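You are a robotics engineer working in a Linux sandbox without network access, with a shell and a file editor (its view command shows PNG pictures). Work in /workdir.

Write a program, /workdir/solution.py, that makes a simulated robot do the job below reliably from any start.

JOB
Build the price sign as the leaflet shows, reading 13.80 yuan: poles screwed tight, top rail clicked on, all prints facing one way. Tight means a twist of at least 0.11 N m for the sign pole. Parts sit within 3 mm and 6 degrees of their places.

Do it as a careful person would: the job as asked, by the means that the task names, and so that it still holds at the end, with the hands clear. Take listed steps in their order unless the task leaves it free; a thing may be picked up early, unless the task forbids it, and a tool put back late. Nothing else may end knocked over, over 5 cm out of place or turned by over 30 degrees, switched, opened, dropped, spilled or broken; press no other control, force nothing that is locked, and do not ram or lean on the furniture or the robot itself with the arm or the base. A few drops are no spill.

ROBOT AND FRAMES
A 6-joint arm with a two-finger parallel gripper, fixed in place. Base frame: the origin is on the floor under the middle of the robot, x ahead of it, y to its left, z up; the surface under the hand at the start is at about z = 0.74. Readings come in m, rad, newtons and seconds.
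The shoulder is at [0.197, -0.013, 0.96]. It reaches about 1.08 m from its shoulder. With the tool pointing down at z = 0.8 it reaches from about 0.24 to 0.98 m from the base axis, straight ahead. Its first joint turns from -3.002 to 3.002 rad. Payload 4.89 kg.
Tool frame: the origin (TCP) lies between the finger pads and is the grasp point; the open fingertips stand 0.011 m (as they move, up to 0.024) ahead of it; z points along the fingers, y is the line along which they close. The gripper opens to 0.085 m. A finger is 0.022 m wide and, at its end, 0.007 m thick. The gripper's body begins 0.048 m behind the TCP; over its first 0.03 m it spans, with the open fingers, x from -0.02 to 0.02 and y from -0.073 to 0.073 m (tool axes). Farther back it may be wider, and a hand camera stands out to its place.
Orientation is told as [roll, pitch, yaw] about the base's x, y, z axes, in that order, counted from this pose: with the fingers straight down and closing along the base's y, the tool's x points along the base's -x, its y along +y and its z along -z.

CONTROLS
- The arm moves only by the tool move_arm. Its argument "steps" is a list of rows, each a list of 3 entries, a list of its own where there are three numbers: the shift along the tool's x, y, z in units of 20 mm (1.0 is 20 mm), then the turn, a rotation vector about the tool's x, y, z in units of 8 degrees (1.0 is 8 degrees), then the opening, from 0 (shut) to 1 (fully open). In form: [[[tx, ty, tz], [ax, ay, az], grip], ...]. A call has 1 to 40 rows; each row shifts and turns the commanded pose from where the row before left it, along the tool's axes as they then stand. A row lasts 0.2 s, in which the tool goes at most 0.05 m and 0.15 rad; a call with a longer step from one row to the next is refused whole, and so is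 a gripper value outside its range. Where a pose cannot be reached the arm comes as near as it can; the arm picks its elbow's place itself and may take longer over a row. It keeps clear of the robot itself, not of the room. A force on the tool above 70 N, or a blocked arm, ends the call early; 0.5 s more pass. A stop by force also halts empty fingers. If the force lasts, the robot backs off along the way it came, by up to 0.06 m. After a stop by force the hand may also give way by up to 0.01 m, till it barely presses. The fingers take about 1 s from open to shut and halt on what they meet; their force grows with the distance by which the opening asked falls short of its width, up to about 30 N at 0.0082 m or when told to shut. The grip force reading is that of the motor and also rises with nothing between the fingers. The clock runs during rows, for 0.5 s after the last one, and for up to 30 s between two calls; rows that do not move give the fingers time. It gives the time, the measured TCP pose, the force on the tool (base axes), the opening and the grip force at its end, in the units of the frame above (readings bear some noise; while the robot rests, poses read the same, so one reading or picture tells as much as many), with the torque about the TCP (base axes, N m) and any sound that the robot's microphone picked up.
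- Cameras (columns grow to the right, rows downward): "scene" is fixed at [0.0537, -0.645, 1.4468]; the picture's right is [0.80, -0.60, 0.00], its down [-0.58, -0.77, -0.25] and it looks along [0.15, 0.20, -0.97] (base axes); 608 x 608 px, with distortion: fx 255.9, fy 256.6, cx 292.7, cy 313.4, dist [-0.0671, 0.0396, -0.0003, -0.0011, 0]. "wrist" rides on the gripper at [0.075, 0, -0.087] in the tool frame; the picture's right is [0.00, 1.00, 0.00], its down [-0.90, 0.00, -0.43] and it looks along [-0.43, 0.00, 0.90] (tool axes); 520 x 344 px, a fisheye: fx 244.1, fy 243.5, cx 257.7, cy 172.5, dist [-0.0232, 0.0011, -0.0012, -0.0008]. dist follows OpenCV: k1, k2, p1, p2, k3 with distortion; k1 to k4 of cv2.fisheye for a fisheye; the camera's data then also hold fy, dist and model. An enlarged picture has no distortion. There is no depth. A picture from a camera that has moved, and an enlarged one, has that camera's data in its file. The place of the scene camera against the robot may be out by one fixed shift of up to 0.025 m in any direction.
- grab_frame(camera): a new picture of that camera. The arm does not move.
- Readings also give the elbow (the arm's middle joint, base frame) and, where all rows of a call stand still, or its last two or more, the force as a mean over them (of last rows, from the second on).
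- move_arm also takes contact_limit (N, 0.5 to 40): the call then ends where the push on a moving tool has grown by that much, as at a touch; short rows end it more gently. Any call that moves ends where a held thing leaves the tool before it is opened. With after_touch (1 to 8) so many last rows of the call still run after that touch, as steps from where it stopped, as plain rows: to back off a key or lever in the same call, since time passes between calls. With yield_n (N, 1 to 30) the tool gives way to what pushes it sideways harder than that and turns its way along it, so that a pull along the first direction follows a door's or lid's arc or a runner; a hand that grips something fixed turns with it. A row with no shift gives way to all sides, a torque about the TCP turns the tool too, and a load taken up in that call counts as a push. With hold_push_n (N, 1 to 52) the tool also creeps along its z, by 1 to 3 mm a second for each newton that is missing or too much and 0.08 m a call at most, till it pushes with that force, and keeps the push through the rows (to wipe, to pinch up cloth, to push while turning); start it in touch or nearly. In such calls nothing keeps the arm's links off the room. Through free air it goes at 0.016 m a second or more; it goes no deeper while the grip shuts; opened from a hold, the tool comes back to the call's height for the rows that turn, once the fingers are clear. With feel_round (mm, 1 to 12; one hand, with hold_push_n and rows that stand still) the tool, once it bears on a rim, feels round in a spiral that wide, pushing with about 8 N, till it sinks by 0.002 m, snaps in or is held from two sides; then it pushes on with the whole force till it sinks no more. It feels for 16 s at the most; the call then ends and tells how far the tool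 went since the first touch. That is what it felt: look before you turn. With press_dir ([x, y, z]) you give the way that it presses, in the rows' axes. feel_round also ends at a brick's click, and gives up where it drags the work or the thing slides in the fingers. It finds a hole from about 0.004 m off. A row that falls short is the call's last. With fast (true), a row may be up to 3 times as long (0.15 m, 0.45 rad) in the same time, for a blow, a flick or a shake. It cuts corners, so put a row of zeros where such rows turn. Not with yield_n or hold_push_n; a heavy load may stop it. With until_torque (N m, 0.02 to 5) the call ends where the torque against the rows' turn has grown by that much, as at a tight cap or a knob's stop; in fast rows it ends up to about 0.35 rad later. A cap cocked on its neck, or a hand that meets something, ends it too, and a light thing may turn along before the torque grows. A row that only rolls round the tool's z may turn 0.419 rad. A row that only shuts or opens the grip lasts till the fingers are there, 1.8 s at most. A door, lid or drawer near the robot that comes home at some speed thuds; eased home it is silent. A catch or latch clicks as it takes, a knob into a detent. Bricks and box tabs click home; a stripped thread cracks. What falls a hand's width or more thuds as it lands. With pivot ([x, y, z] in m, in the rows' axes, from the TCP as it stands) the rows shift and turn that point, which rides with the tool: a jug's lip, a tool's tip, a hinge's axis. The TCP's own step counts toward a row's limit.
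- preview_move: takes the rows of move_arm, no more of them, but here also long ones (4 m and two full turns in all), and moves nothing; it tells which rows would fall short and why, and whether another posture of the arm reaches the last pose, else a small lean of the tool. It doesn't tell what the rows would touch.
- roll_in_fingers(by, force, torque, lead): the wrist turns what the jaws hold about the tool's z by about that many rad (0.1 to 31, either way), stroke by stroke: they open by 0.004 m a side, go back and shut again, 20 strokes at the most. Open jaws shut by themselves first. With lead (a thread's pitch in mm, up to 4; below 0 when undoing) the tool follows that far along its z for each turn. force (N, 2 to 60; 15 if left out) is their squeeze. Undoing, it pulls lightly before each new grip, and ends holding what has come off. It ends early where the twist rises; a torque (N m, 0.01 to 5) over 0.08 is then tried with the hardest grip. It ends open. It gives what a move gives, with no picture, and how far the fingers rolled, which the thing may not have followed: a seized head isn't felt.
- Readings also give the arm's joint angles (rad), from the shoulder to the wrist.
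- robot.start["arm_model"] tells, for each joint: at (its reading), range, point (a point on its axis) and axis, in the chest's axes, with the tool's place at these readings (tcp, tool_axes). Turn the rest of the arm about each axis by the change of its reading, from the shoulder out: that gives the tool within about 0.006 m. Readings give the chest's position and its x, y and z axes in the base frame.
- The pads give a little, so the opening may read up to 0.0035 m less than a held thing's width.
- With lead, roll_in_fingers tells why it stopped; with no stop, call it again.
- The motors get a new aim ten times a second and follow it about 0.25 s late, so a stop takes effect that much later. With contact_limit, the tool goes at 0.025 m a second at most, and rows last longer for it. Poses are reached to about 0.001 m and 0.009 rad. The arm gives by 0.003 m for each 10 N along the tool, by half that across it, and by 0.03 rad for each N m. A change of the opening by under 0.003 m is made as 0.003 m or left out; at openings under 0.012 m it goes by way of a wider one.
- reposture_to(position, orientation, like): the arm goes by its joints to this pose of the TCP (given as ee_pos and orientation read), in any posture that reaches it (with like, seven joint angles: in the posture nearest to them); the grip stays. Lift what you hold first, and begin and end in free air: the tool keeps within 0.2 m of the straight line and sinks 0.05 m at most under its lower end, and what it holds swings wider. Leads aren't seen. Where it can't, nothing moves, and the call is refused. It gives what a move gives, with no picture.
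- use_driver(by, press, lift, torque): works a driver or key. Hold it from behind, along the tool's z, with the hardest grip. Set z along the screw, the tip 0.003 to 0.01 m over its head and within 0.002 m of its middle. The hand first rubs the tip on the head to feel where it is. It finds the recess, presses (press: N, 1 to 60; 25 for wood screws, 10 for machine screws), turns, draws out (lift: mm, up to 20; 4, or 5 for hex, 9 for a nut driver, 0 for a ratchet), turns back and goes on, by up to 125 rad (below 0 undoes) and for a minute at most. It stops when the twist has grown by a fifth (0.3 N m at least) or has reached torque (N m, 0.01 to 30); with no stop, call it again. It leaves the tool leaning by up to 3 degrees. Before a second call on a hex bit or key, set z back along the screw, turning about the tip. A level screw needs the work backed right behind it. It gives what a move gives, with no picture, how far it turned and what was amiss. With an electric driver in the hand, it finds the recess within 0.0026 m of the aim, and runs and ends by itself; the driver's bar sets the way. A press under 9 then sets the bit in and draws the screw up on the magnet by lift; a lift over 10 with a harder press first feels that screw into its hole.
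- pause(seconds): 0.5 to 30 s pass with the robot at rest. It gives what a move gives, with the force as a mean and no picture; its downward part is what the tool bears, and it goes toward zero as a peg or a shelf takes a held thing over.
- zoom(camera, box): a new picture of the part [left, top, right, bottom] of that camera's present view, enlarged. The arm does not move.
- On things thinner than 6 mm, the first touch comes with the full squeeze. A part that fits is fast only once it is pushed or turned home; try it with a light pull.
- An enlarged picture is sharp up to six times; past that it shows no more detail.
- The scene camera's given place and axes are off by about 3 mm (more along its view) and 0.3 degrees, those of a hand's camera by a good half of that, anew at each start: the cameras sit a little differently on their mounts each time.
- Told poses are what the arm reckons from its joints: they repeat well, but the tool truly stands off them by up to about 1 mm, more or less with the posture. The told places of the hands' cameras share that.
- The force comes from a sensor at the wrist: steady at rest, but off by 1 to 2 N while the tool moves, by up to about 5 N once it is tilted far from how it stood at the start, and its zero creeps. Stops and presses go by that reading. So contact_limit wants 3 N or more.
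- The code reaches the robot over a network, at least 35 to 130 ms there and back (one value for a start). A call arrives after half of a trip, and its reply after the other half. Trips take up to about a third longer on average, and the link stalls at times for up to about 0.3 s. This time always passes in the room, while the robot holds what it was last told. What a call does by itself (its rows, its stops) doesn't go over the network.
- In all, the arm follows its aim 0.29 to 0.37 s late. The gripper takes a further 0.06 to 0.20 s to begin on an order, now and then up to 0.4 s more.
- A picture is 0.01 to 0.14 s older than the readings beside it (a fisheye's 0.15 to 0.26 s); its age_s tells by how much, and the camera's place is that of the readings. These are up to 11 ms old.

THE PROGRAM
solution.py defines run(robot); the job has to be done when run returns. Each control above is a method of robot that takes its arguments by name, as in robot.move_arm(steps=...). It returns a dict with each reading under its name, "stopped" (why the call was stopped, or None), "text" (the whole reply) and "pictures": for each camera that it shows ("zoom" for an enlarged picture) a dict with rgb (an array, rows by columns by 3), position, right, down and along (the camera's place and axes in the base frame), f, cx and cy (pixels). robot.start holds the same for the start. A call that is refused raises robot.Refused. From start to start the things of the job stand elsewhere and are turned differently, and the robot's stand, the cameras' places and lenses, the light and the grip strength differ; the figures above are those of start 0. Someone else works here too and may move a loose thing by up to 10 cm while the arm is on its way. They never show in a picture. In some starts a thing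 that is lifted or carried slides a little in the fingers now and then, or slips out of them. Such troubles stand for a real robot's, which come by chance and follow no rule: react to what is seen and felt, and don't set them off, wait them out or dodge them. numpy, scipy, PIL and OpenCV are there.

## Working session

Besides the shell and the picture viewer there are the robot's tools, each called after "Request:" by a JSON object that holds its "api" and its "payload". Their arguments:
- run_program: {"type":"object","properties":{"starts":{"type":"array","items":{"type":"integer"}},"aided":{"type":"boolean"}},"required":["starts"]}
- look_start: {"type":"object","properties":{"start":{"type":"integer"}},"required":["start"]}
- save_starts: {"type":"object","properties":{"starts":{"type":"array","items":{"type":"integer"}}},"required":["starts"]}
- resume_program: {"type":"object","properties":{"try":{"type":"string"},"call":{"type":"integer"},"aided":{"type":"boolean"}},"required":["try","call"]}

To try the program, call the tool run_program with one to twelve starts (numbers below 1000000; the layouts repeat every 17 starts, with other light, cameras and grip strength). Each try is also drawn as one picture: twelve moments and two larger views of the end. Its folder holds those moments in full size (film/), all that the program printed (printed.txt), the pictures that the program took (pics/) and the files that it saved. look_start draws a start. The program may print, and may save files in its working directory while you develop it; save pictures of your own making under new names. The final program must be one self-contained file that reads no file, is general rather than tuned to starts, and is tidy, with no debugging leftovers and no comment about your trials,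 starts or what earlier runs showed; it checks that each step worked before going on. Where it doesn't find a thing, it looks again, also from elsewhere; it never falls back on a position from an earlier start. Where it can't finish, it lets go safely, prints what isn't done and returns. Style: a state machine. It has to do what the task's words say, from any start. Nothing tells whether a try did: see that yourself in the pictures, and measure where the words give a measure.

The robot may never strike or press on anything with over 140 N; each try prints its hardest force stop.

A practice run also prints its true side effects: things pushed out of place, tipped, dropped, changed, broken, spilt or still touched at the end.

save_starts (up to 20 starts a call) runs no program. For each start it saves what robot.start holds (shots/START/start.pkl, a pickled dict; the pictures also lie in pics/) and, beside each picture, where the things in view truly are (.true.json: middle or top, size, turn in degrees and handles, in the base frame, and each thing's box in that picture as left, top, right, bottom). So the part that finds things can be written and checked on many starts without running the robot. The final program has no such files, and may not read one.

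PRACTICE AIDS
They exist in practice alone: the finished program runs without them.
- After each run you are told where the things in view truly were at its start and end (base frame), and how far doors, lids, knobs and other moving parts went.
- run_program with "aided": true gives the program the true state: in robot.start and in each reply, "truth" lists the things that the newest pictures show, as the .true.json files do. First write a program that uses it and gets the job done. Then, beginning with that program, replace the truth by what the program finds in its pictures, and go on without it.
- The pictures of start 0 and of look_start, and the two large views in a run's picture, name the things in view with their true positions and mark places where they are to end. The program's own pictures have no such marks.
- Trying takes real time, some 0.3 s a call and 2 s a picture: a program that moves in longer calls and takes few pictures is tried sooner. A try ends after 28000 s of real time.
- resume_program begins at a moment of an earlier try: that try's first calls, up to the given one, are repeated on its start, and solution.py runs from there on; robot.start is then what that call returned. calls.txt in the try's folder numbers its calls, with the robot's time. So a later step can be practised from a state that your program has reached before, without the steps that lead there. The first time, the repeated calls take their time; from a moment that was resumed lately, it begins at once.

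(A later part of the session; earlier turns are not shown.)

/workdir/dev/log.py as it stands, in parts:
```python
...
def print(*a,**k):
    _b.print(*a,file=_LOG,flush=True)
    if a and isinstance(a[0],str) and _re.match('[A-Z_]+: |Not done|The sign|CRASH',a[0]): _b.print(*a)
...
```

View /workdir/runs/036_start104/film.png

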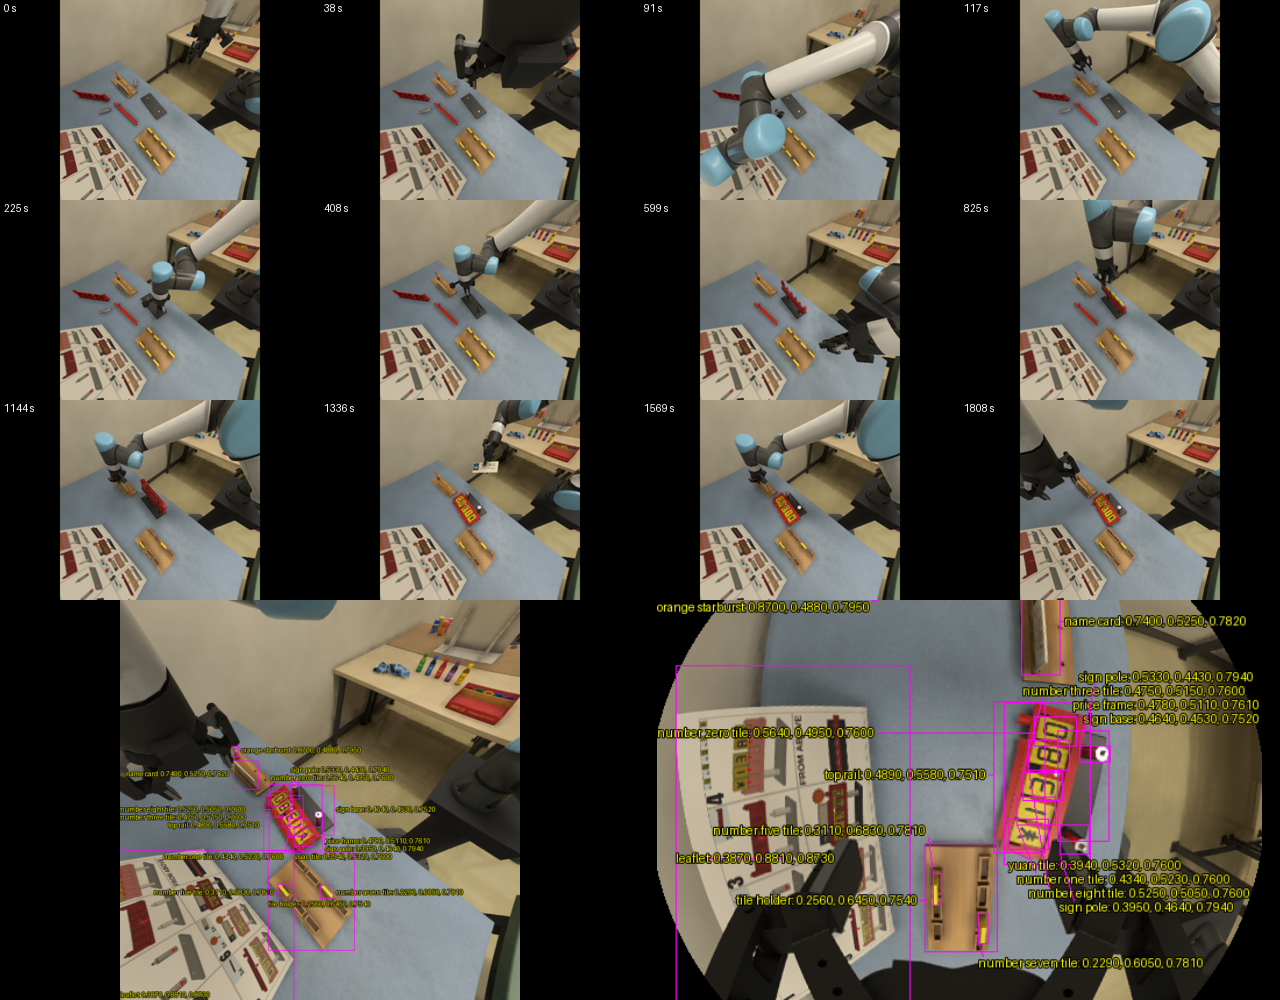

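```bash
cd /workdir; ls runs/036_start104; ls runs/036_start104/pics | wc -l; sed -n 1,5p runs/036_start104/calls.txt; grep -n "" runs/036_start104/calls.txt | sed -n 440,640p | cut -c1-150 | grep -v preview
```

```text
calls.txt
film
film.png
pics
printed.txt
solution.py
328
1 1.6 s move_arm
2 3.6 s move_arm
3 4.7 s pause
4 4.8 s grab_frame
5 8.0 s move_arm
440:440 953.8 s pause
441:441 953.9 s zoom
442:442 955.4 s zoom
444:444 962.1 s move_arm
445:445 963.2 s pause
446:446 963.4 s zoom
448:448 972.0 s move_arm
449:449 973.1 s pause
450:450 973.2 s zoom
452:452 988.1 s move_arm
453:453 989.1 s move_arm
454:454 990.2 s pause
455:455 990.3 s zoom
456:456 993.0 s move_arm
457:457 994.2 s move_arm
458:458 996.0 s move_arm
459:459 997.6 s move_arm
460:460 999.4 s move_arm
462:462 1003.6 s move_arm
463:463 1004.7 s pause
464:464 1004.8 s zoom
466:466 1010.0 s move_arm
467:467 1011.1 s pause
468:468 1011.2 s zoom
469:469 1022.0 s move_arm
471:471 1027.2 s move_arm
472:472 1028.3 s pause
473:473 1028.4 s zoom
474:474 1029.5 s move_arm
475:475 1031.5 s move_arm
476:476 1033.3 s move_arm
477:477 1035.3 s move_arm
478:478 1036.4 s pause
479:479 1036.5 s zoom
481:481 1043.8 s move_arm
482:482 1044.8 s move_arm
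483:483 1045.9 s pause
484:484 1046.0 s zoom
485:485 1049.1 s move_arm
486:486 1050.3 s move_arm
487:487 1052.2 s move_arm
488:488 1053.8 s move_arm
489:489 1055.6 s move_arm
491:491 1059.4 s move_arm
492:492 1060.5 s pause
493:493 1060.6 s zoom
495:495 1064.2 s move_arm
496:496 1065.3 s pause
497:497 1065.4 s zoom
498:498 1067.5 s move_arm
500:500 1071.3 s move_arm
501:501 1072.4 s pause
502:502 1072.5 s zoom
503:503 1073.7 s move_arm
504:504 1075.9 s move_arm
505:505 1077.7 s move_arm
506:506 1079.7 s move_arm
508:508 1085.4 s move_arm
509:509 1087.1 s move_arm
510:510 1088.2 s pause
511:511 1088.4 s zoom
512:512 1090.2 s move_arm
513:513 1091.5 s move_arm
514:514 1094.0 s move_arm
515:515 1095.8 s move_arm
516:516 1097.6 s move_arm
517:517 1099.2 s move_arm
518:518 1101.0 s move_arm
520:520 1103.8 s move_arm
521:521 1104.9 s pause
522:522 1105.0 s zoom
524:524 1109.8 s move_arm
525:525 1111.0 s pause
526:526 1111.0 s zoom
528:528 1123.2 s move_arm
529:529 1124.3 s pause
530:530 1124.5 s zoom
532:532 1127.9 s move_arm
533:533 1129.0 s pause
534:534 1129.1 s zoom
535:535 1131.4 s move_arm
537:537 1135.6 s move_arm
538:538 1136.7 s pause
539:539 1136.8 s zoom
540:540 1137.9 s move_arm
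541:541 1139.9 s move_arm
542:542 1141.7 s move_arm
543:543 1143.7 s move_arm
545:545 1148.2 s move_arm
546:546 1149.7 s move_arm
547:547 1150.8 s pause
548:548 1150.9 s zoom
549:549 1152.5 s move_arm
550:550 1153.7 s move_arm
551:551 1156.9 s move_arm
552:552 1158.5 s move_arm
553:553 1160.3 s move_arm
555:555 1164.7 s move_arm
556:556 1165.8 s pause
557:557 1165.9 s zoom
559:559 1172.1 s move_arm
560:560 1173.2 s pause
561:561 1173.3 s zoom
563:563 1180.6 s move_arm
564:564 1181.7 s pause
565:565 1181.8 s zoom
567:567 1187.7 s move_arm
568:568 1188.8 s pause
569:569 1188.9 s zoom
571:571 1195.8 s move_arm
572:572 1196.9 s pause
573:573 1197.0 s zoom
575:575 1201.6 s move_arm
576:576 1202.7 s pause
577:577 1202.9 s zoom
578:578 1205.8 s move_arm
580:580 1213.4 s move_arm
581:581 1214.5 s pause
582:582 1214.7 s zoom
583:583 1215.8 s move_arm
584:584 1218.0 s move_arm
585:585 1219.8 s move_arm
586:586 1221.8 s move_arm
588:588 1223.5 s move_arm
589:589 1225.0 s move_arm
590:590 1226.1 s pause
591:591 1226.2 s zoom
592:592 1226.7 s zoom
594:594 1233.2 s move_arm
595:595 1234.3 s pause
596:596 1234.4 s zoom
598:598 1240.2 s move_arm
599:599 1241.3 s pause
600:600 1241.4 s zoom
602:602 1249.9 s move_arm
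603:603 1251.0 s pause
604:604 1251.1 s zoom
606:606 1259.7 s move_arm
607:607 1260.8 s pause
608:608 1261.0 s zoom
610:610 1269.5 s move_arm
611:611 1270.7 s pause
612:612 1270.8 s zoom
614:614 1277.7 s move_arm
615:615 1278.8 s pause
616:616 1278.9 s zoom
618:618 1289.5 s move_arm
619:619 1290.8 s move_arm
620:620 1292.0 s pause
621:621 1292.1 s zoom
622:622 1292.6 s zoom
624:624 1299.0 s move_arm
625:625 1300.1 s pause
626:626 1300.2 s zoom
628:628 1306.0 s move_arm
629:629 1307.1 s pause
630:630 1307.2 s zoom
632:632 1315.7 s move_arm
633:633 1316.8 s pause
634:634 1316.9 s zoom
636:636 1325.4 s move_arm
637:637 1326.5 s pause
638:638 1326.6 s zoom
640:640 1335.3 s move_arm
```

```bash
cd /workdir; ls runs/036_start104/pics | grep png | sed -n 95,130p | tr '\n' ' '; cat dev/fm.py; cat dev/rp.py
```

```text
575_zoom.png 579_zoom.png 584_zoom.png 594_zoom.png 603_zoom.png 607_zoom.png 611_zoom.png 615_zoom.png 619_zoom.png 623_zoom.png 629_zoom.png 638_zoom.png 639_zoom.png 643_zoom.png 647_zoom.png 651_zoom.png 655_zoom.png 660_zoom.png 664_zoom.png 669_zoom.png 670_zoom.png 674_zoom.png 678_zoom.png 682_zoom.png 686_zoom.png 691_zoom.png 695_zoom.png 700_zoom.png 709_zoom.png 713_zoom.png 718_zoom.png 729_zoom.png 730_zoom.png 734_zoom.png 738_zoom.png 742_zoom.png import sys,glob,cv2,numpy as np
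run=sorted(glob.glob('/workdir/runs/'+sys.argv[1]+'*'))[0]; size=int(sys.argv[2]); cols=int(sys.argv[3]); ims=[]
for a in sys.argv[4:]:
    if a[0]=='p': f=glob.glob(f'{run}/pics/{int(a[1:]):03d}_*.png')[0]
    elif a[0]=='m': f=sorted(glob.glob(f'{run}/film/*.png'))[int(a[1:])]
    else: f=(glob.glob(f'{run}/f{int(a):03d}.jpg')+glob.glob(f'{run}/*/f{int(a):03d}.jpg'))[0]
    im=cv2.imread(f); n=max(1,im.shape[1]//im.shape[0]) if a[0] not in 'pm' else 1
    for x in np.array_split(im,n,1):
        x=cv2.resize(x,(size,size*x.shape[0]//x.shape[1]),interpolation=cv2.INTER_AREA); cv2.putText(x,a,(3,16),0,0.55,(0,255,255),2); ims.append(x)
W=np.zeros((size*((len(ims)+cols-1)//cols),size*cols,3),np.uint8)
for k,x in enumerate(ims): W[k//cols*size:k//cols*size+x.shape[0],k%cols*size:(k%cols+1)*size]=x[:size]
cv2.imwrite('/workdir/pics/m.png',W)
exec(open('/workdir/dev/lib.py').read())
import os
np.set_printoptions(precision=2,suppress=True,linewidth=200)
KIN=Kinematics(pickle.load(open('/workdir/shots/18/start.pkl','rb')))
_LENS=pickle.load(open('/workdir/shots/18/start.pkl','rb'))['pictures']['wrist']
SN={globals()[n]:n for n in 'CLOSED_FRAME BASE STAND POLE FRAME TILE RAIL CARD STAR TILE_HOLDER CARD_HOLDER LEAFLET'.split()}
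def snaps(run,tag=None):
    run=sorted(glob.glob('/workdir/runs/'+run+'*'))[0] if not run.startswith('/') else run
    f=open(run+'/snaps.pkl','rb'); out=[]
    while True:
        try: d=pickle.load(f)
        except EOFError: return out
        d['run']=run
        if tag in (None,d['tag']): out.append(d)
@functools.lru_cache(None)
def _pics(run):
    calls=[int(m) for m in re.findall(r'\[(\d+)\] (?:zoom|grab_frame)',open(run+'/log.txt').read())]
    fs=sorted((f for f in glob.glob(run+'/pics/*.png') if not os.path.basename(f).startswith('000')),key=lambda f:int(os.path.basename(f).split('_')[0]))
    return dict(zip(calls,fs))
def picfile(run,call): return _pics(run)[call]
class FakeArm(Arm):
    def __init__(s): pass
    gap=0; pose=property(lambda s:s.aim)
def scene(d,pics=True):
    sc=Scene.__new__(Scene); G=globals()
    sc.parts=[Part(n,G[s],T.copy()) for n,s,T,*_ in d['parts']]
    pl=lambda p:p and Place(None if p[0] is None else sc.parts[p[0]],p[1],p[2]/MM,p[3]/MM)
    for p,(n,s,T,on,leg,ab,home) in zip(sc.parts,d['parts']): p.on=None if on is None else sc.parts[on]; p.legend=leg; p.absent=ab; p.home=pl(home)
    t=sc.table=Table.__new__(Table); t.T,t.half,t.walls=d['table']
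    a=sc.arm=FakeArm(); a.kin=KIN; a.aim=d['aim']; a.gap=a.opening=d['gap']; a.load=d['load'] and Thing(G[d['load'][0]],d['load'][1])
    e=sc.eyes=Eyes.__new__(Eyes); e.arm=a; e.camera=Camera(); e.camera.fix=d['fix']; e.camera.tint=d['tint']; e.mount=d['mount']; e.lens=View(_LENS,e.camera)
    sc.views=[]; sc.truth=[]
    for call,tool,gap,load,truth in d['views'] if pics else ():
        v=View(loadpic(picfile(d['run'],call)),e.camera); v.tool,v.gap=tool,gap
        v.hand=[Thing(hand_shape(round(gap/MM)),tool)]; v.load=[Thing(G[s],T) for s,T in load]; sc.views.append(v); sc.truth=truth or sc.truth
    sc.goal=pl(d['goal']); sc.part=None if d['part'] is None else sc.parts[d['part']]
    return sc
_TN={BASE:'sign base',STAND:'sign base',FRAME:'price frame',CLOSED_FRAME:'price frame',CARD:'name card',STAR:'starburst',POLE:'pole',RAIL:'top rail',TILE:' tile',TILE_HOLDER:'tile holder',CARD_HOLDER:'card holder'}
def terr(shape,T,truth):
    m=apply(T,{STAND:BASE,CLOSED_FRAME:FRAME}.get(shape,shape).middle); c=[t for t in truth if _TN.get(shape,'?') in t['name']]
    if not c: return None
    t=min(c,key=lambda t:np.linalg.norm(t['centre']-m)); tilt=math.acos(np.clip(abs(T[2,2]),-1,1))/DEG
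    return np.linalg.norm(m-t['centre'])*1000,abs(tilt-min(t['tilt'],180-t['tilt']))
def why(ob,g,T,lift):
    tool=T@g.G; before=shifted(tool,-0.045*tool[:3,2]); q=ob.posture(tool)
    if tool[2,2]>-0.25: return 'flat'
    if q is None: return 'reach' if KIN.joints(tool) is None else 'posture'
    ways=ob.straight(before,tool),ob.straight(tool,shifted(tool,lift*EZ))
    if None in ways: return 'straight'
    if min(ob.arm(q) for q in (ways[0][0],q,ways[1][-1]))<0.006: return 'links'
    if ob.hand(tool,g.width)<0.0004: return 'hand'
    return 'open' if Hold(ob,g,T,lift).cost is None else 'OK'
```

```bash
cd /workdir; ls runs/036_start104/pics | grep png | sort -n | awk -F_ '$1>500 && $1<660' | tr '\n' ' '; ls runs/036_start104/pics | grep png | sort -n | tail -3; grep -c zoom runs/036_start104/calls.txt; python3 - <<'E'
import glob,os
r='/workdir/runs/036_start104'
calls=[l.split() for l in open(r+'/calls.txt') if 'zoom' in l or 'grab' in l]
fs=sorted((f for f in glob.glob(r+'/pics/*.png') if not os.path.basename(f).startswith('000')),key=lambda f:int(os.path.basename(f).split('_')[0]))
print([(c[0],os.path.basename(f)[:3]) for c,f in zip(calls,fs) if 430<int(c[0])<610])
E
```

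```text
507_zoom.png 511_zoom.png 517_zoom.png 523_zoom.png 528_zoom.png 537_zoom.png 541_zoom.png 546_zoom.png 556_zoom.png 567_zoom.png 571_zoom.png 575_zoom.png 579_zoom.png 584_zoom.png 594_zoom.png 603_zoom.png 607_zoom.png 611_zoom.png 615_zoom.png 619_zoom.png 623_zoom.png 629_zoom.png 638_zoom.png 639_zoom.png 643_zoom.png 647_zoom.png 651_zoom.png 655_zoom.png 881_zoom.png
890_zoom.png
894_zoom.png
159
[('435', '477'), ('441', '483'), ('442', '484'), ('446', '488'), ('450', '493'), ('455', '498'), ('464', '507'), ('468', '511'), ('473', '517'), ('479', '523'), ('484', '528'), ('493', '537'), ('497', '541'), ('502', '546'), ('511', '556'), ('522', '567'), ('526', '571'), ('530', '575'), ('534', '579'), ('539', '584'), ('548', '594'), ('557', '603'), ('561', '607'), ('565', '611'), ('569', '615'), ('573', '619'), ('577', '623'), ('582', '629'), ('591', '638'), ('592', '639'), ('596', '643'), ('600', '647'), ('604', '651'), ('608', '655')]
```

```bash
cd /workdir; python3 dev/fm.py 036_start104 400 4 p567 p571 p575 p579 p584 p594 p603 p607 p611 p615 p619 p623 p629 p638 p639 p643
```

```text
(no output)
```

View /workdir/pics/m.png

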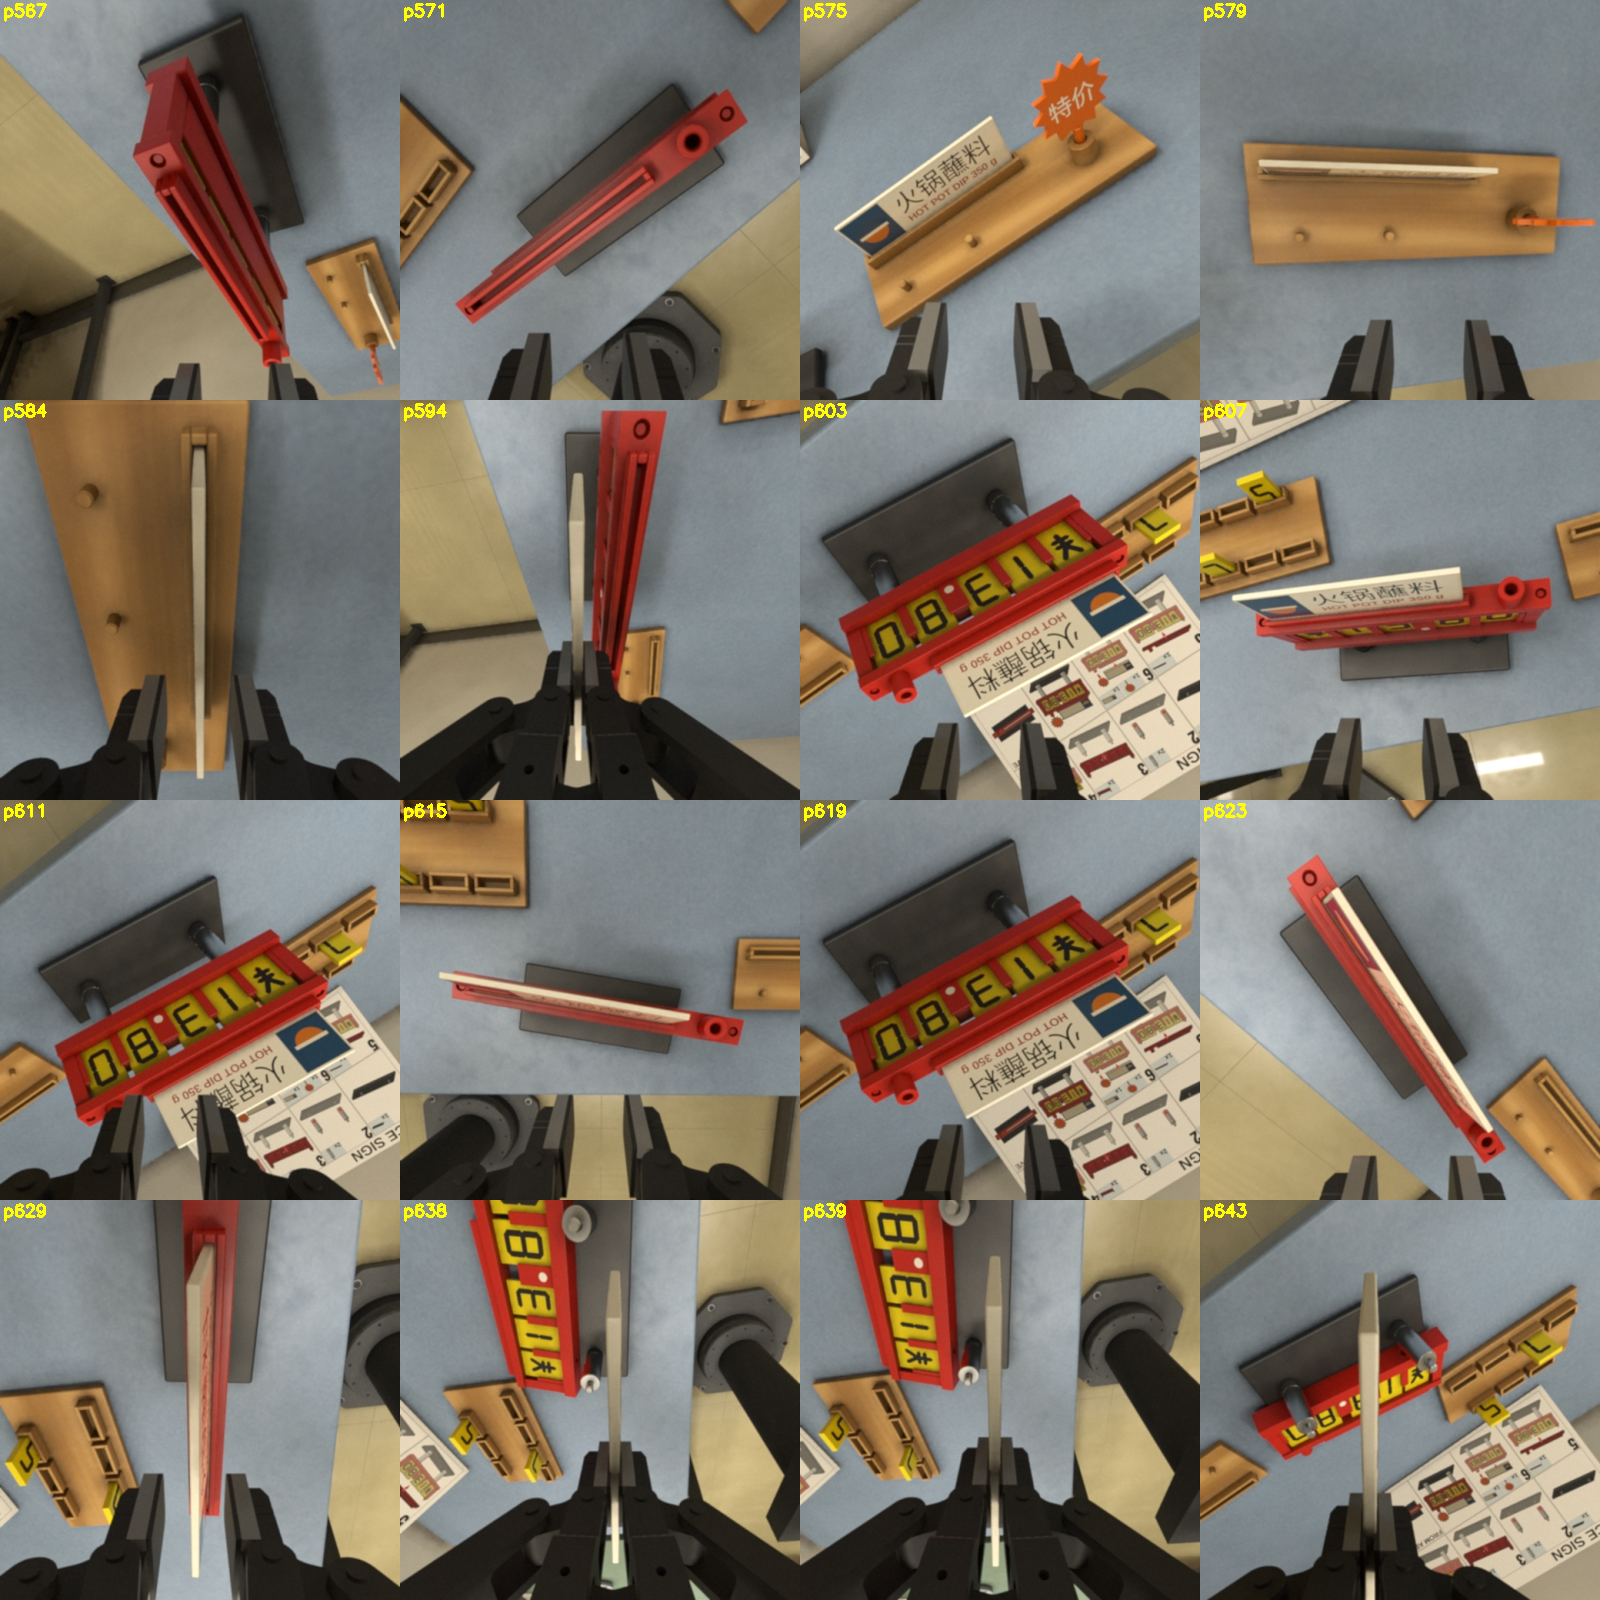

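```bash
cd /workdir; cat > dev/probe.py <<'E'
def run(robot):
    print(robot.start['text'][:700])
    r=robot.pause(seconds=0.6); print('force',r['ft_force'])
    r=robot.grab_frame(camera='wrist')
    for t in r.get('truth',[]):
        if any(k in t['name'] for k in ('card','frame','rail','base','star')) and 'holder' not in t['name']: print({k:v for k,v in t.items() if k not in ('box','handles')})
E
cp dev/probe.py solution.py; python3 - <<'E'
import glob,os
for r in ('/workdir/runs/036_start101','/workdir/runs/036_start103'):
    calls=[l.split() for l in open(r+'/calls.txt') if 'zoom' in l or 'grab' in l]
    fs=sorted((f for f in glob.glob(r+'/pics/*.png') if not os.path.basename(f).startswith('000')),key=lambda f:int(os.path.basename(f).split('_')[0]))
    print(' '.join(f"{c[0]}:{os.path.basename(f).split('_')[0]}" for c,f in zip(calls,fs) if 400<int(c[0])))
E
```

```text
415:453 419:457 423:461 427:466 431:470 435:474 440:479 455:494 459:499 463:503 467:507 471:511 475:515 480:520 495:536 499:540 503:544 507:548 511:552 515:556 520:561 535:577 539:581 543:585 547:589 551:593 555:597 560:602 575:618 579:622 583:626 587:630 591:634 595:638 601:645 605:649 609:653 613:657 617:661 621:665 625:669 629:674 633:678 637:682 641:686 645:690 649:694 653:698 657:702 661:706 665:710 669:714 673:718 677:723 681:727 685:731 689:735 693:739 698:744 707:753 720:767 724:771 728:775 732:779 737:784 746:793 755:802 759:806 763:811 767:815 772:820 781:829 790:838 794:842 798:846 802:850
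404:444 413:453 417:457 421:461 425:466 429:470 433:474 437:478 441:482 445:486 449:490 453:494 457:498 462:504 471:513 483:525 487:529 491:533 495:538 500:543 509:552 518:561 522:565 526:569 530:574 535:579 544:588 556:600 560:604 564:608 568:613 573:618 582:627 591:636 595:640 599:644 603:648 608:654 617:663 626:672 630:676 634:680 638:684 643:689 649:696 654:701 663:710 667:714 672:719 678:725 683:730 692:740 696:744 701:749 710:758 721:769 725:773 729:777 733:781 738:787 747:796 756:805 760:809 764:813 768:817 773:822 783:832 787:836 791:841 795:845 799:849 803:853 807:857 811:861 815:865 828:878 832:882 845:896 849:900 862:913 866:917 879:930 883:935 887:939 891:943 895:947 899:951 903:955 907:959 911:963 915:967 919:971 923:975 927:980 931:984 935:988 939:992 943:996 947:1000 951:1004 955:1008 959:1012 963:1016
```

Request:
{"api": "resume_program", "payload": {"try": "036_start104", "call": 557, "aided": true}}

```text
start 104: the program ran to its end; ended at 1167 s after 2 calls; force stops 0; side effects: none; picture: runs/037_start104/film.png
truly, at the start (base frame, m): sign base middle [0.465, 0.454, 0.752], turned -9.0 degrees; price frame middle [0.838, 0.736, 0.782], turned -144.0 degrees; yuan tile middle [0.337, 0.602, 0.781], turned -1.0 degrees; number one tile middle [0.258, 0.684, 0.781], turned -1.0 degrees; number three tile middle [0.175, 0.606, 0.781], turned -1.0 degrees; number eight tile middle [0.204, 0.685, 0.781], turned -1.0 degrees; number zero tile middle [0.283, 0.603, 0.781], turned -1.0 degrees; name card middle [0.74, 0.525, 0.782], turned 0.0 degrees; orange starburst middle [0.87, 0.488, 0.795], turned 0.0 degrees; sign pole middle [0.731, 0.409, 0.751], turned -32.0 degrees; sign pole middle [0.673, 0.728, 0.751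], turned -114.0 degrees; top rail middle [0.558, 0.631, 0.751], turned 4.0 degrees
truly, at the end (base frame, m): sign base middle [0.464, 0.453, 0.752], turned -9.0 degrees; price frame middle [0.465, 0.454, 0.864], turned -9.0 degrees; yuan tile middle [0.378, 0.467, 0.867], turned -9.0 degrees; number one tile middle [0.42, 0.46, 0.867], turned -9.0 degrees; number three tile middle [0.46, 0.454, 0.867], turned -9.0 degrees; number eight tile middle [0.51, 0.446, 0.867], turned -9.0 degrees; number zero tile middle [0.551, 0.44, 0.867], turned -9.0 degrees; name card middle [0.443, 0.459, 0.939], turned -9.0 degrees; orange starburst middle [0.87, 0.488, 0.795], turned 0.0 degrees; sign pole middle [0.395, 0.464, 0.794], turned 40.0 degrees; sign pole middle [0.533, 0.442, 0.794], turned -144.0 degrees; top rail middle [0.465, 0.454, 0.913], turned -9.0 degrees
1.96 times; it has an f, cx and cy of its own
force [-1.1, 0.9, -0.6]
{'name': 'sign base', 'centre': [0.464, 0.453, 0.752], 'size': [0.21, 0.09, 0.024], 'yaw': -9.0, 'tilt': 0, 'foot_top_z': [0.74, 0.764]}
{'name': 'price frame', 'centre': [0.465, 0.454, 0.864], 'size': [0.244, 0.028, 0.084], 'yaw': -9.0, 'tilt': 0, 'foot_top_z': [0.822, 0.907]}
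{'name': 'name card', 'centre': [0.443, 0.459, 0.939], 'size': [0.16, 0.004, 0.06], 'yaw': -9.0, 'tilt': 5, 'foot_top_z': [0.909, 0.969]}
{'name': 'orange starburst', 'centre': [0.87, 0.488, 0.795], 'size': [0.056, 0.008, 0.086], 'yaw': 0.0, 'tilt': 0, 'foot_top_z': [0.752, 0.838]}
{'name': 'top rail', 'centre': [0.465, 0.454, 0.913], 'size': [0.244, 0.022, 0.031], 'yaw': -9.0, 'tilt': 0, 'foot_top_z': [0.898, 0.929]}
```

```bash
cd /workdir; head -3 solution.py; python3 dev/fm.py 036_start101 400 4 p457 p461 p466 p479 p494 p499 p503 p507 p520 p536 p540 p561 p577 p581 p618 p622
```

```text
def run(robot):
    print(robot.start['text'][:700])
    r=robot.pause(seconds=0.6); print('force',r['ft_force'])
```

Request:
{"api": "resume_program", "payload": {"try": "036_start104", "call": 586, "aided": true}}

```text
start 104: the program ran to its end; ended at 1223 s after 2 calls; force stops 0; side effects: sign card is still touched; picture: runs/038_start104/film.png
truly, at the start (base frame, m): sign base middle [0.465, 0.454, 0.752], turned -9.0 degrees; price frame middle [0.838, 0.736, 0.782], turned -144.0 degrees; yuan tile middle [0.337, 0.602, 0.781], turned -1.0 degrees; number one tile middle [0.258, 0.684, 0.781], turned -1.0 degrees; number three tile middle [0.175, 0.606, 0.781], turned -1.0 degrees; number eight tile middle [0.204, 0.685, 0.781], turned -1.0 degrees; number zero tile middle [0.283, 0.603, 0.781], turned -1.0 degrees; name card middle [0.74, 0.525, 0.782], turned 0.0 degrees; orange starburst middle [0.87, 0.488, 0.795], turned 0.0 degrees; sign pole middle [0.731, 0.409, 0.751], turned -32.0 degrees; sign pole middle [0.673, 0.728, 0.751], turned -114.0 degrees; top rail middle [0.558, 0.631, 0.751], turned 4.0 degrees
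truly, at the end (base frame, m): sign base middle [0.464, 0.453, 0.752], turned -9.0 degrees; price frame middle [0.478, 0.511, 0.761], turned -12.0 degrees; yuan tile middle [0.394, 0.532, 0.76], turned -13.0 degrees; number one tile middle [0.434, 0.523, 0.76], turned -13.0 degrees; number three tile middle [0.475, 0.515, 0.76], turned -12.0 degrees; number eight tile middle [0.525, 0.505, 0.76], turned -12.0 degrees; number zero tile middle [0.564, 0.495, 0.76], turned -11.0 degrees; name card middle [0.445, 0.463, 0.984], turned -9.0 degrees; orange starburst middle [0.87, 0.488, 0.795], turned 0.0 degrees; sign pole middle [0.395, 0.464, 0.794], turned 40.0 degrees; sign pole middle [0.533, 0.443, 0.794], turned -144.0 degrees; top rail middle [0.489, 0.558, 0.751], turned -12.0 degrees; number five tile middle [0.311, 0.683, 0.781], turned -1.0 degrees; number seven tile middle [0.229, 0.605, 0.781], turned -1.0 degrees; tile holder middle [0.256, 0.645, 0.754], turned -1.0 degrees; card holder middle [0.78, 0.5, 0.756], turned 0.0 degrees
t: 1221.8
ee_pos: [0.4504, 0.459, 1.012]
orientation: [-0.089, -0.265, 3.004]
ft_force: [-0.2, 0.7, -1.0]
ft_torque: [-0.06, -0.02, 0.0]
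finger_gap: 0.004
grasp_force: 28.5
joint angles: [0.545, 0.312, 0.0, 1.529, 1.689, 1.335, -2.466]
elbow: [0.1679, 0.074, 1.3638]
joints allow a turn about the tool's z of: [5.411, -0.524]
chest position: [-0.0001, 0.0, 0.9601]
chest axes: [[1.0, 0.0, 0.0], [0.0, 1.0, 0.0], [0.0, 0.0, 1.0]]
heard: thud, thud
force [-0.3, 0.9, -0.9]
{'name': 'sign base', 'centre': [0.464, 0.453, 0.752], 'size': [0.21, 0.09, 0.024], 'yaw': -9.0, 'tilt': 0, 'foot_top_z': [0.74, 0.764]}
{'name': 'price frame', 'centre': [0.478, 0.511, 0.761], 'size': [0.244, 0.028, 0.084], 'yaw': -12.0, 'tilt': 101, 'foot_top_z': [0.739, 0.783]}
{'name': 'name card', 'centre': [0.445, 0.463, 0.984], 'size': [0.16, 0.004, 0.06], 'yaw': -9.0, 'tilt': 5, 'foot_top_z': [0.954, 1.014]}
{'name': 'orange starburst', 'centre': [0.87, 0.488, 0.795], 'size': [0.056, 0.008, 0.086], 'yaw': 0.0, 'tilt': 0, 'foot_top_z': [0.752, 0.838]}
{'name': 'top rail', 'centre': [0.489, 0.558, 0.751], 'size': [0.244, 0.022, 0.031], 'yaw': -12.0, 'tilt': 101, 'foot_top_z': [0.737, 0.765]}
```

View /workdir/pics/m.png

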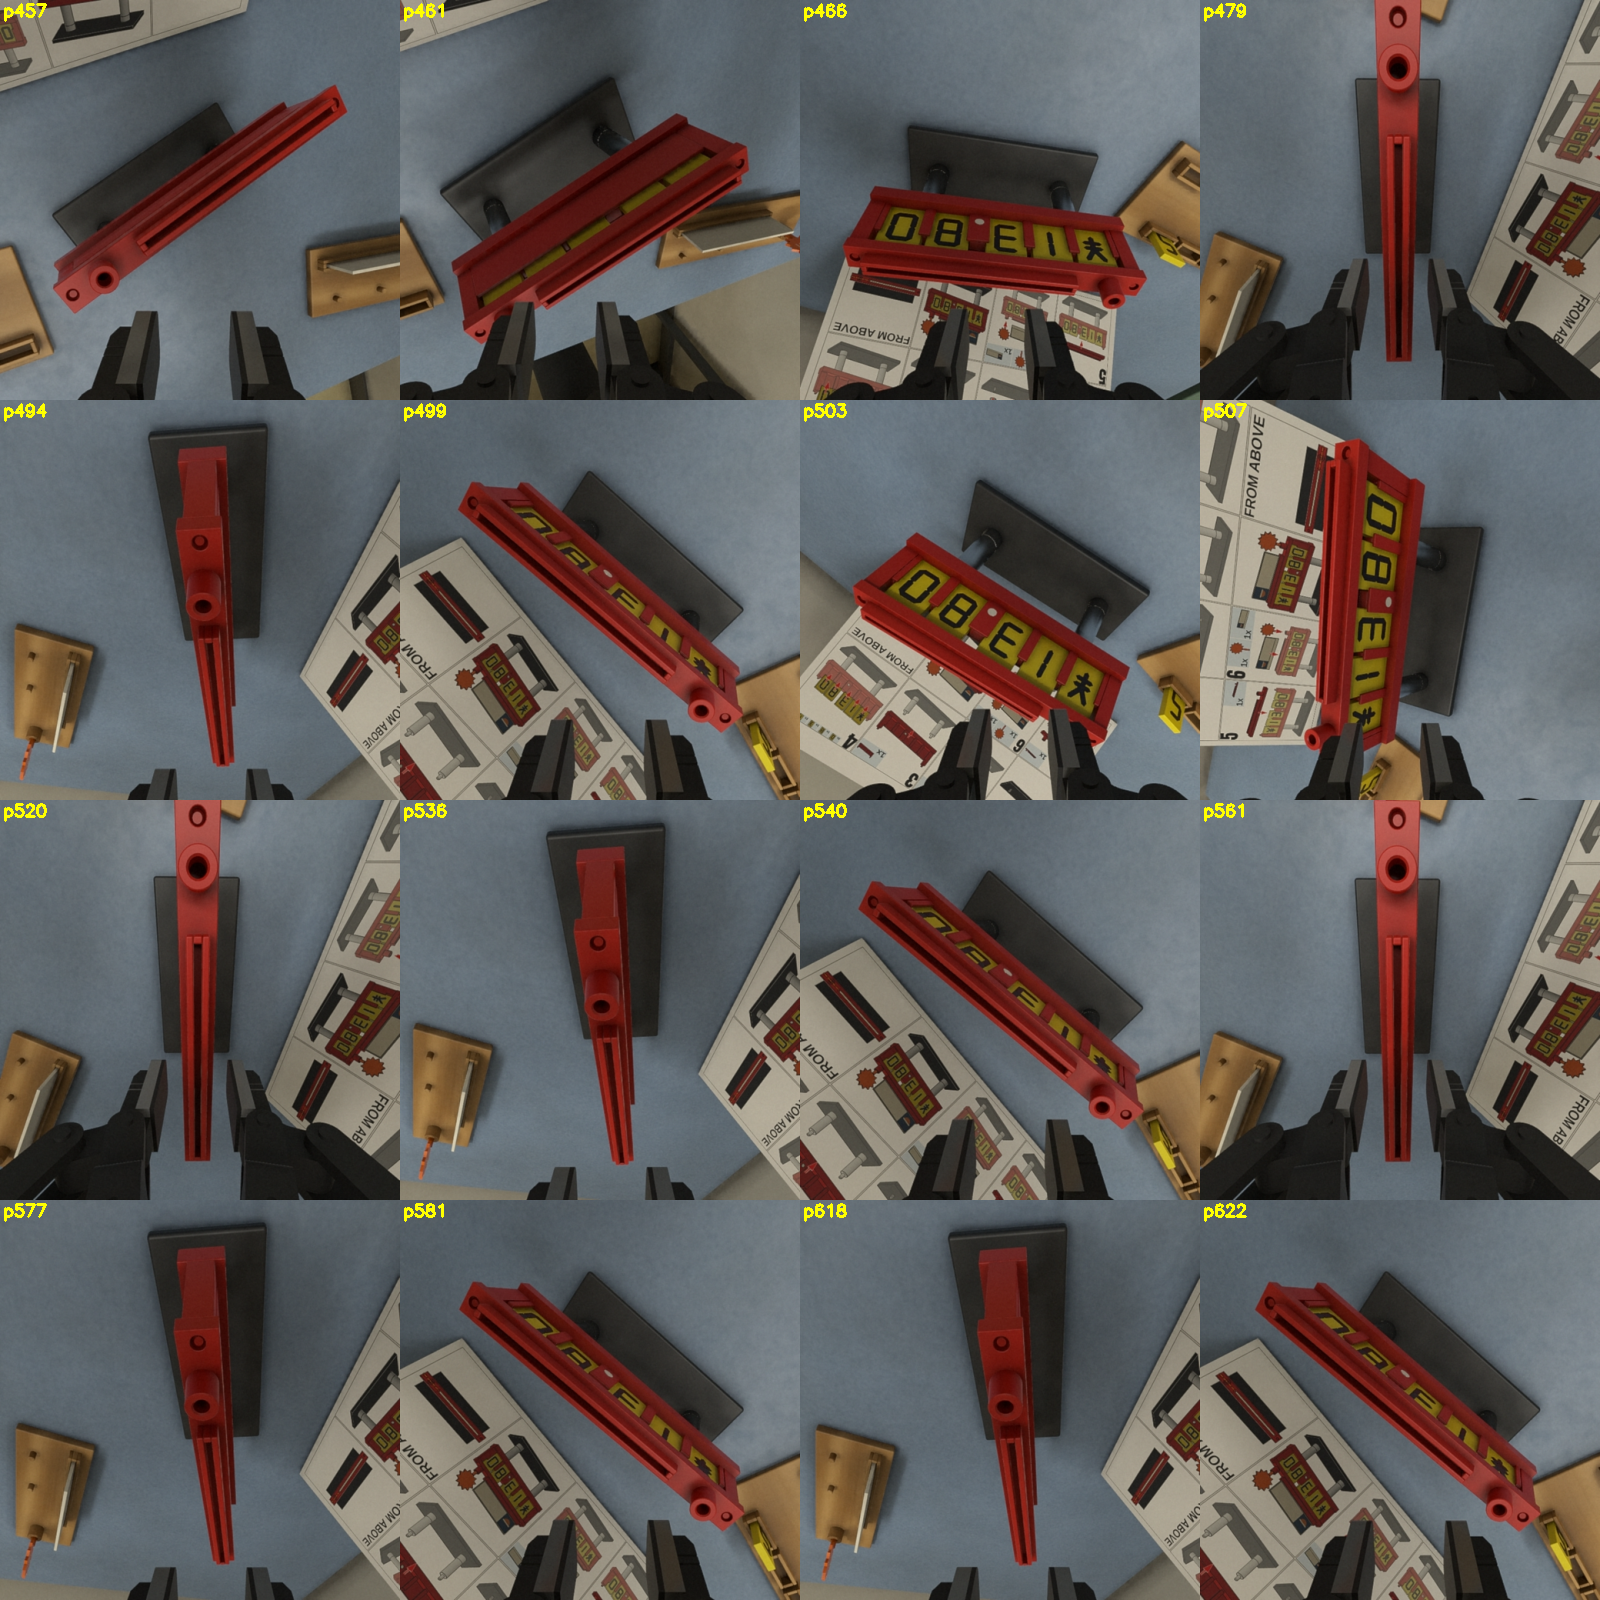

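```bash
cd /workdir; cp dev/final_036.py solution.py; python3 - <<'E'
import glob,os
r='/workdir/runs/036_start101'
calls=[l.split() for l in open(r+'/calls.txt') if 'zoom' in l or 'grab' in l]
fs=sorted((f for f in glob.glob(r+'/pics/*.png') if not os.path.basename(f).startswith('000')),key=lambda f:int(os.path.basename(f).split('_')[0]))
ps=[(int(c[0]),os.path.basename(f).split('_')[0]) for c,f in zip(calls,fs) if 350<int(c[0])<420]
print(ps)
os.system('python3 dev/fm.py 036_start101 400 4 '+' '.join('p'+p for c,p in ps[-8:]))
E
cp pics/m.png pics/m1.png; python3 dev/fm.py 036_start103 400 4 p813 p817 p822 p832 p836 p841 p845 p865 p878 p882 p896 p900; cp pics/m.png pics/m2.png
```

```text
[(355, '391'), (364, '400'), (373, '410'), (377, '414'), (381, '418'), (385, '422'), (390, '427'), (400, '438'), (415, '453'), (419, '457')]
```

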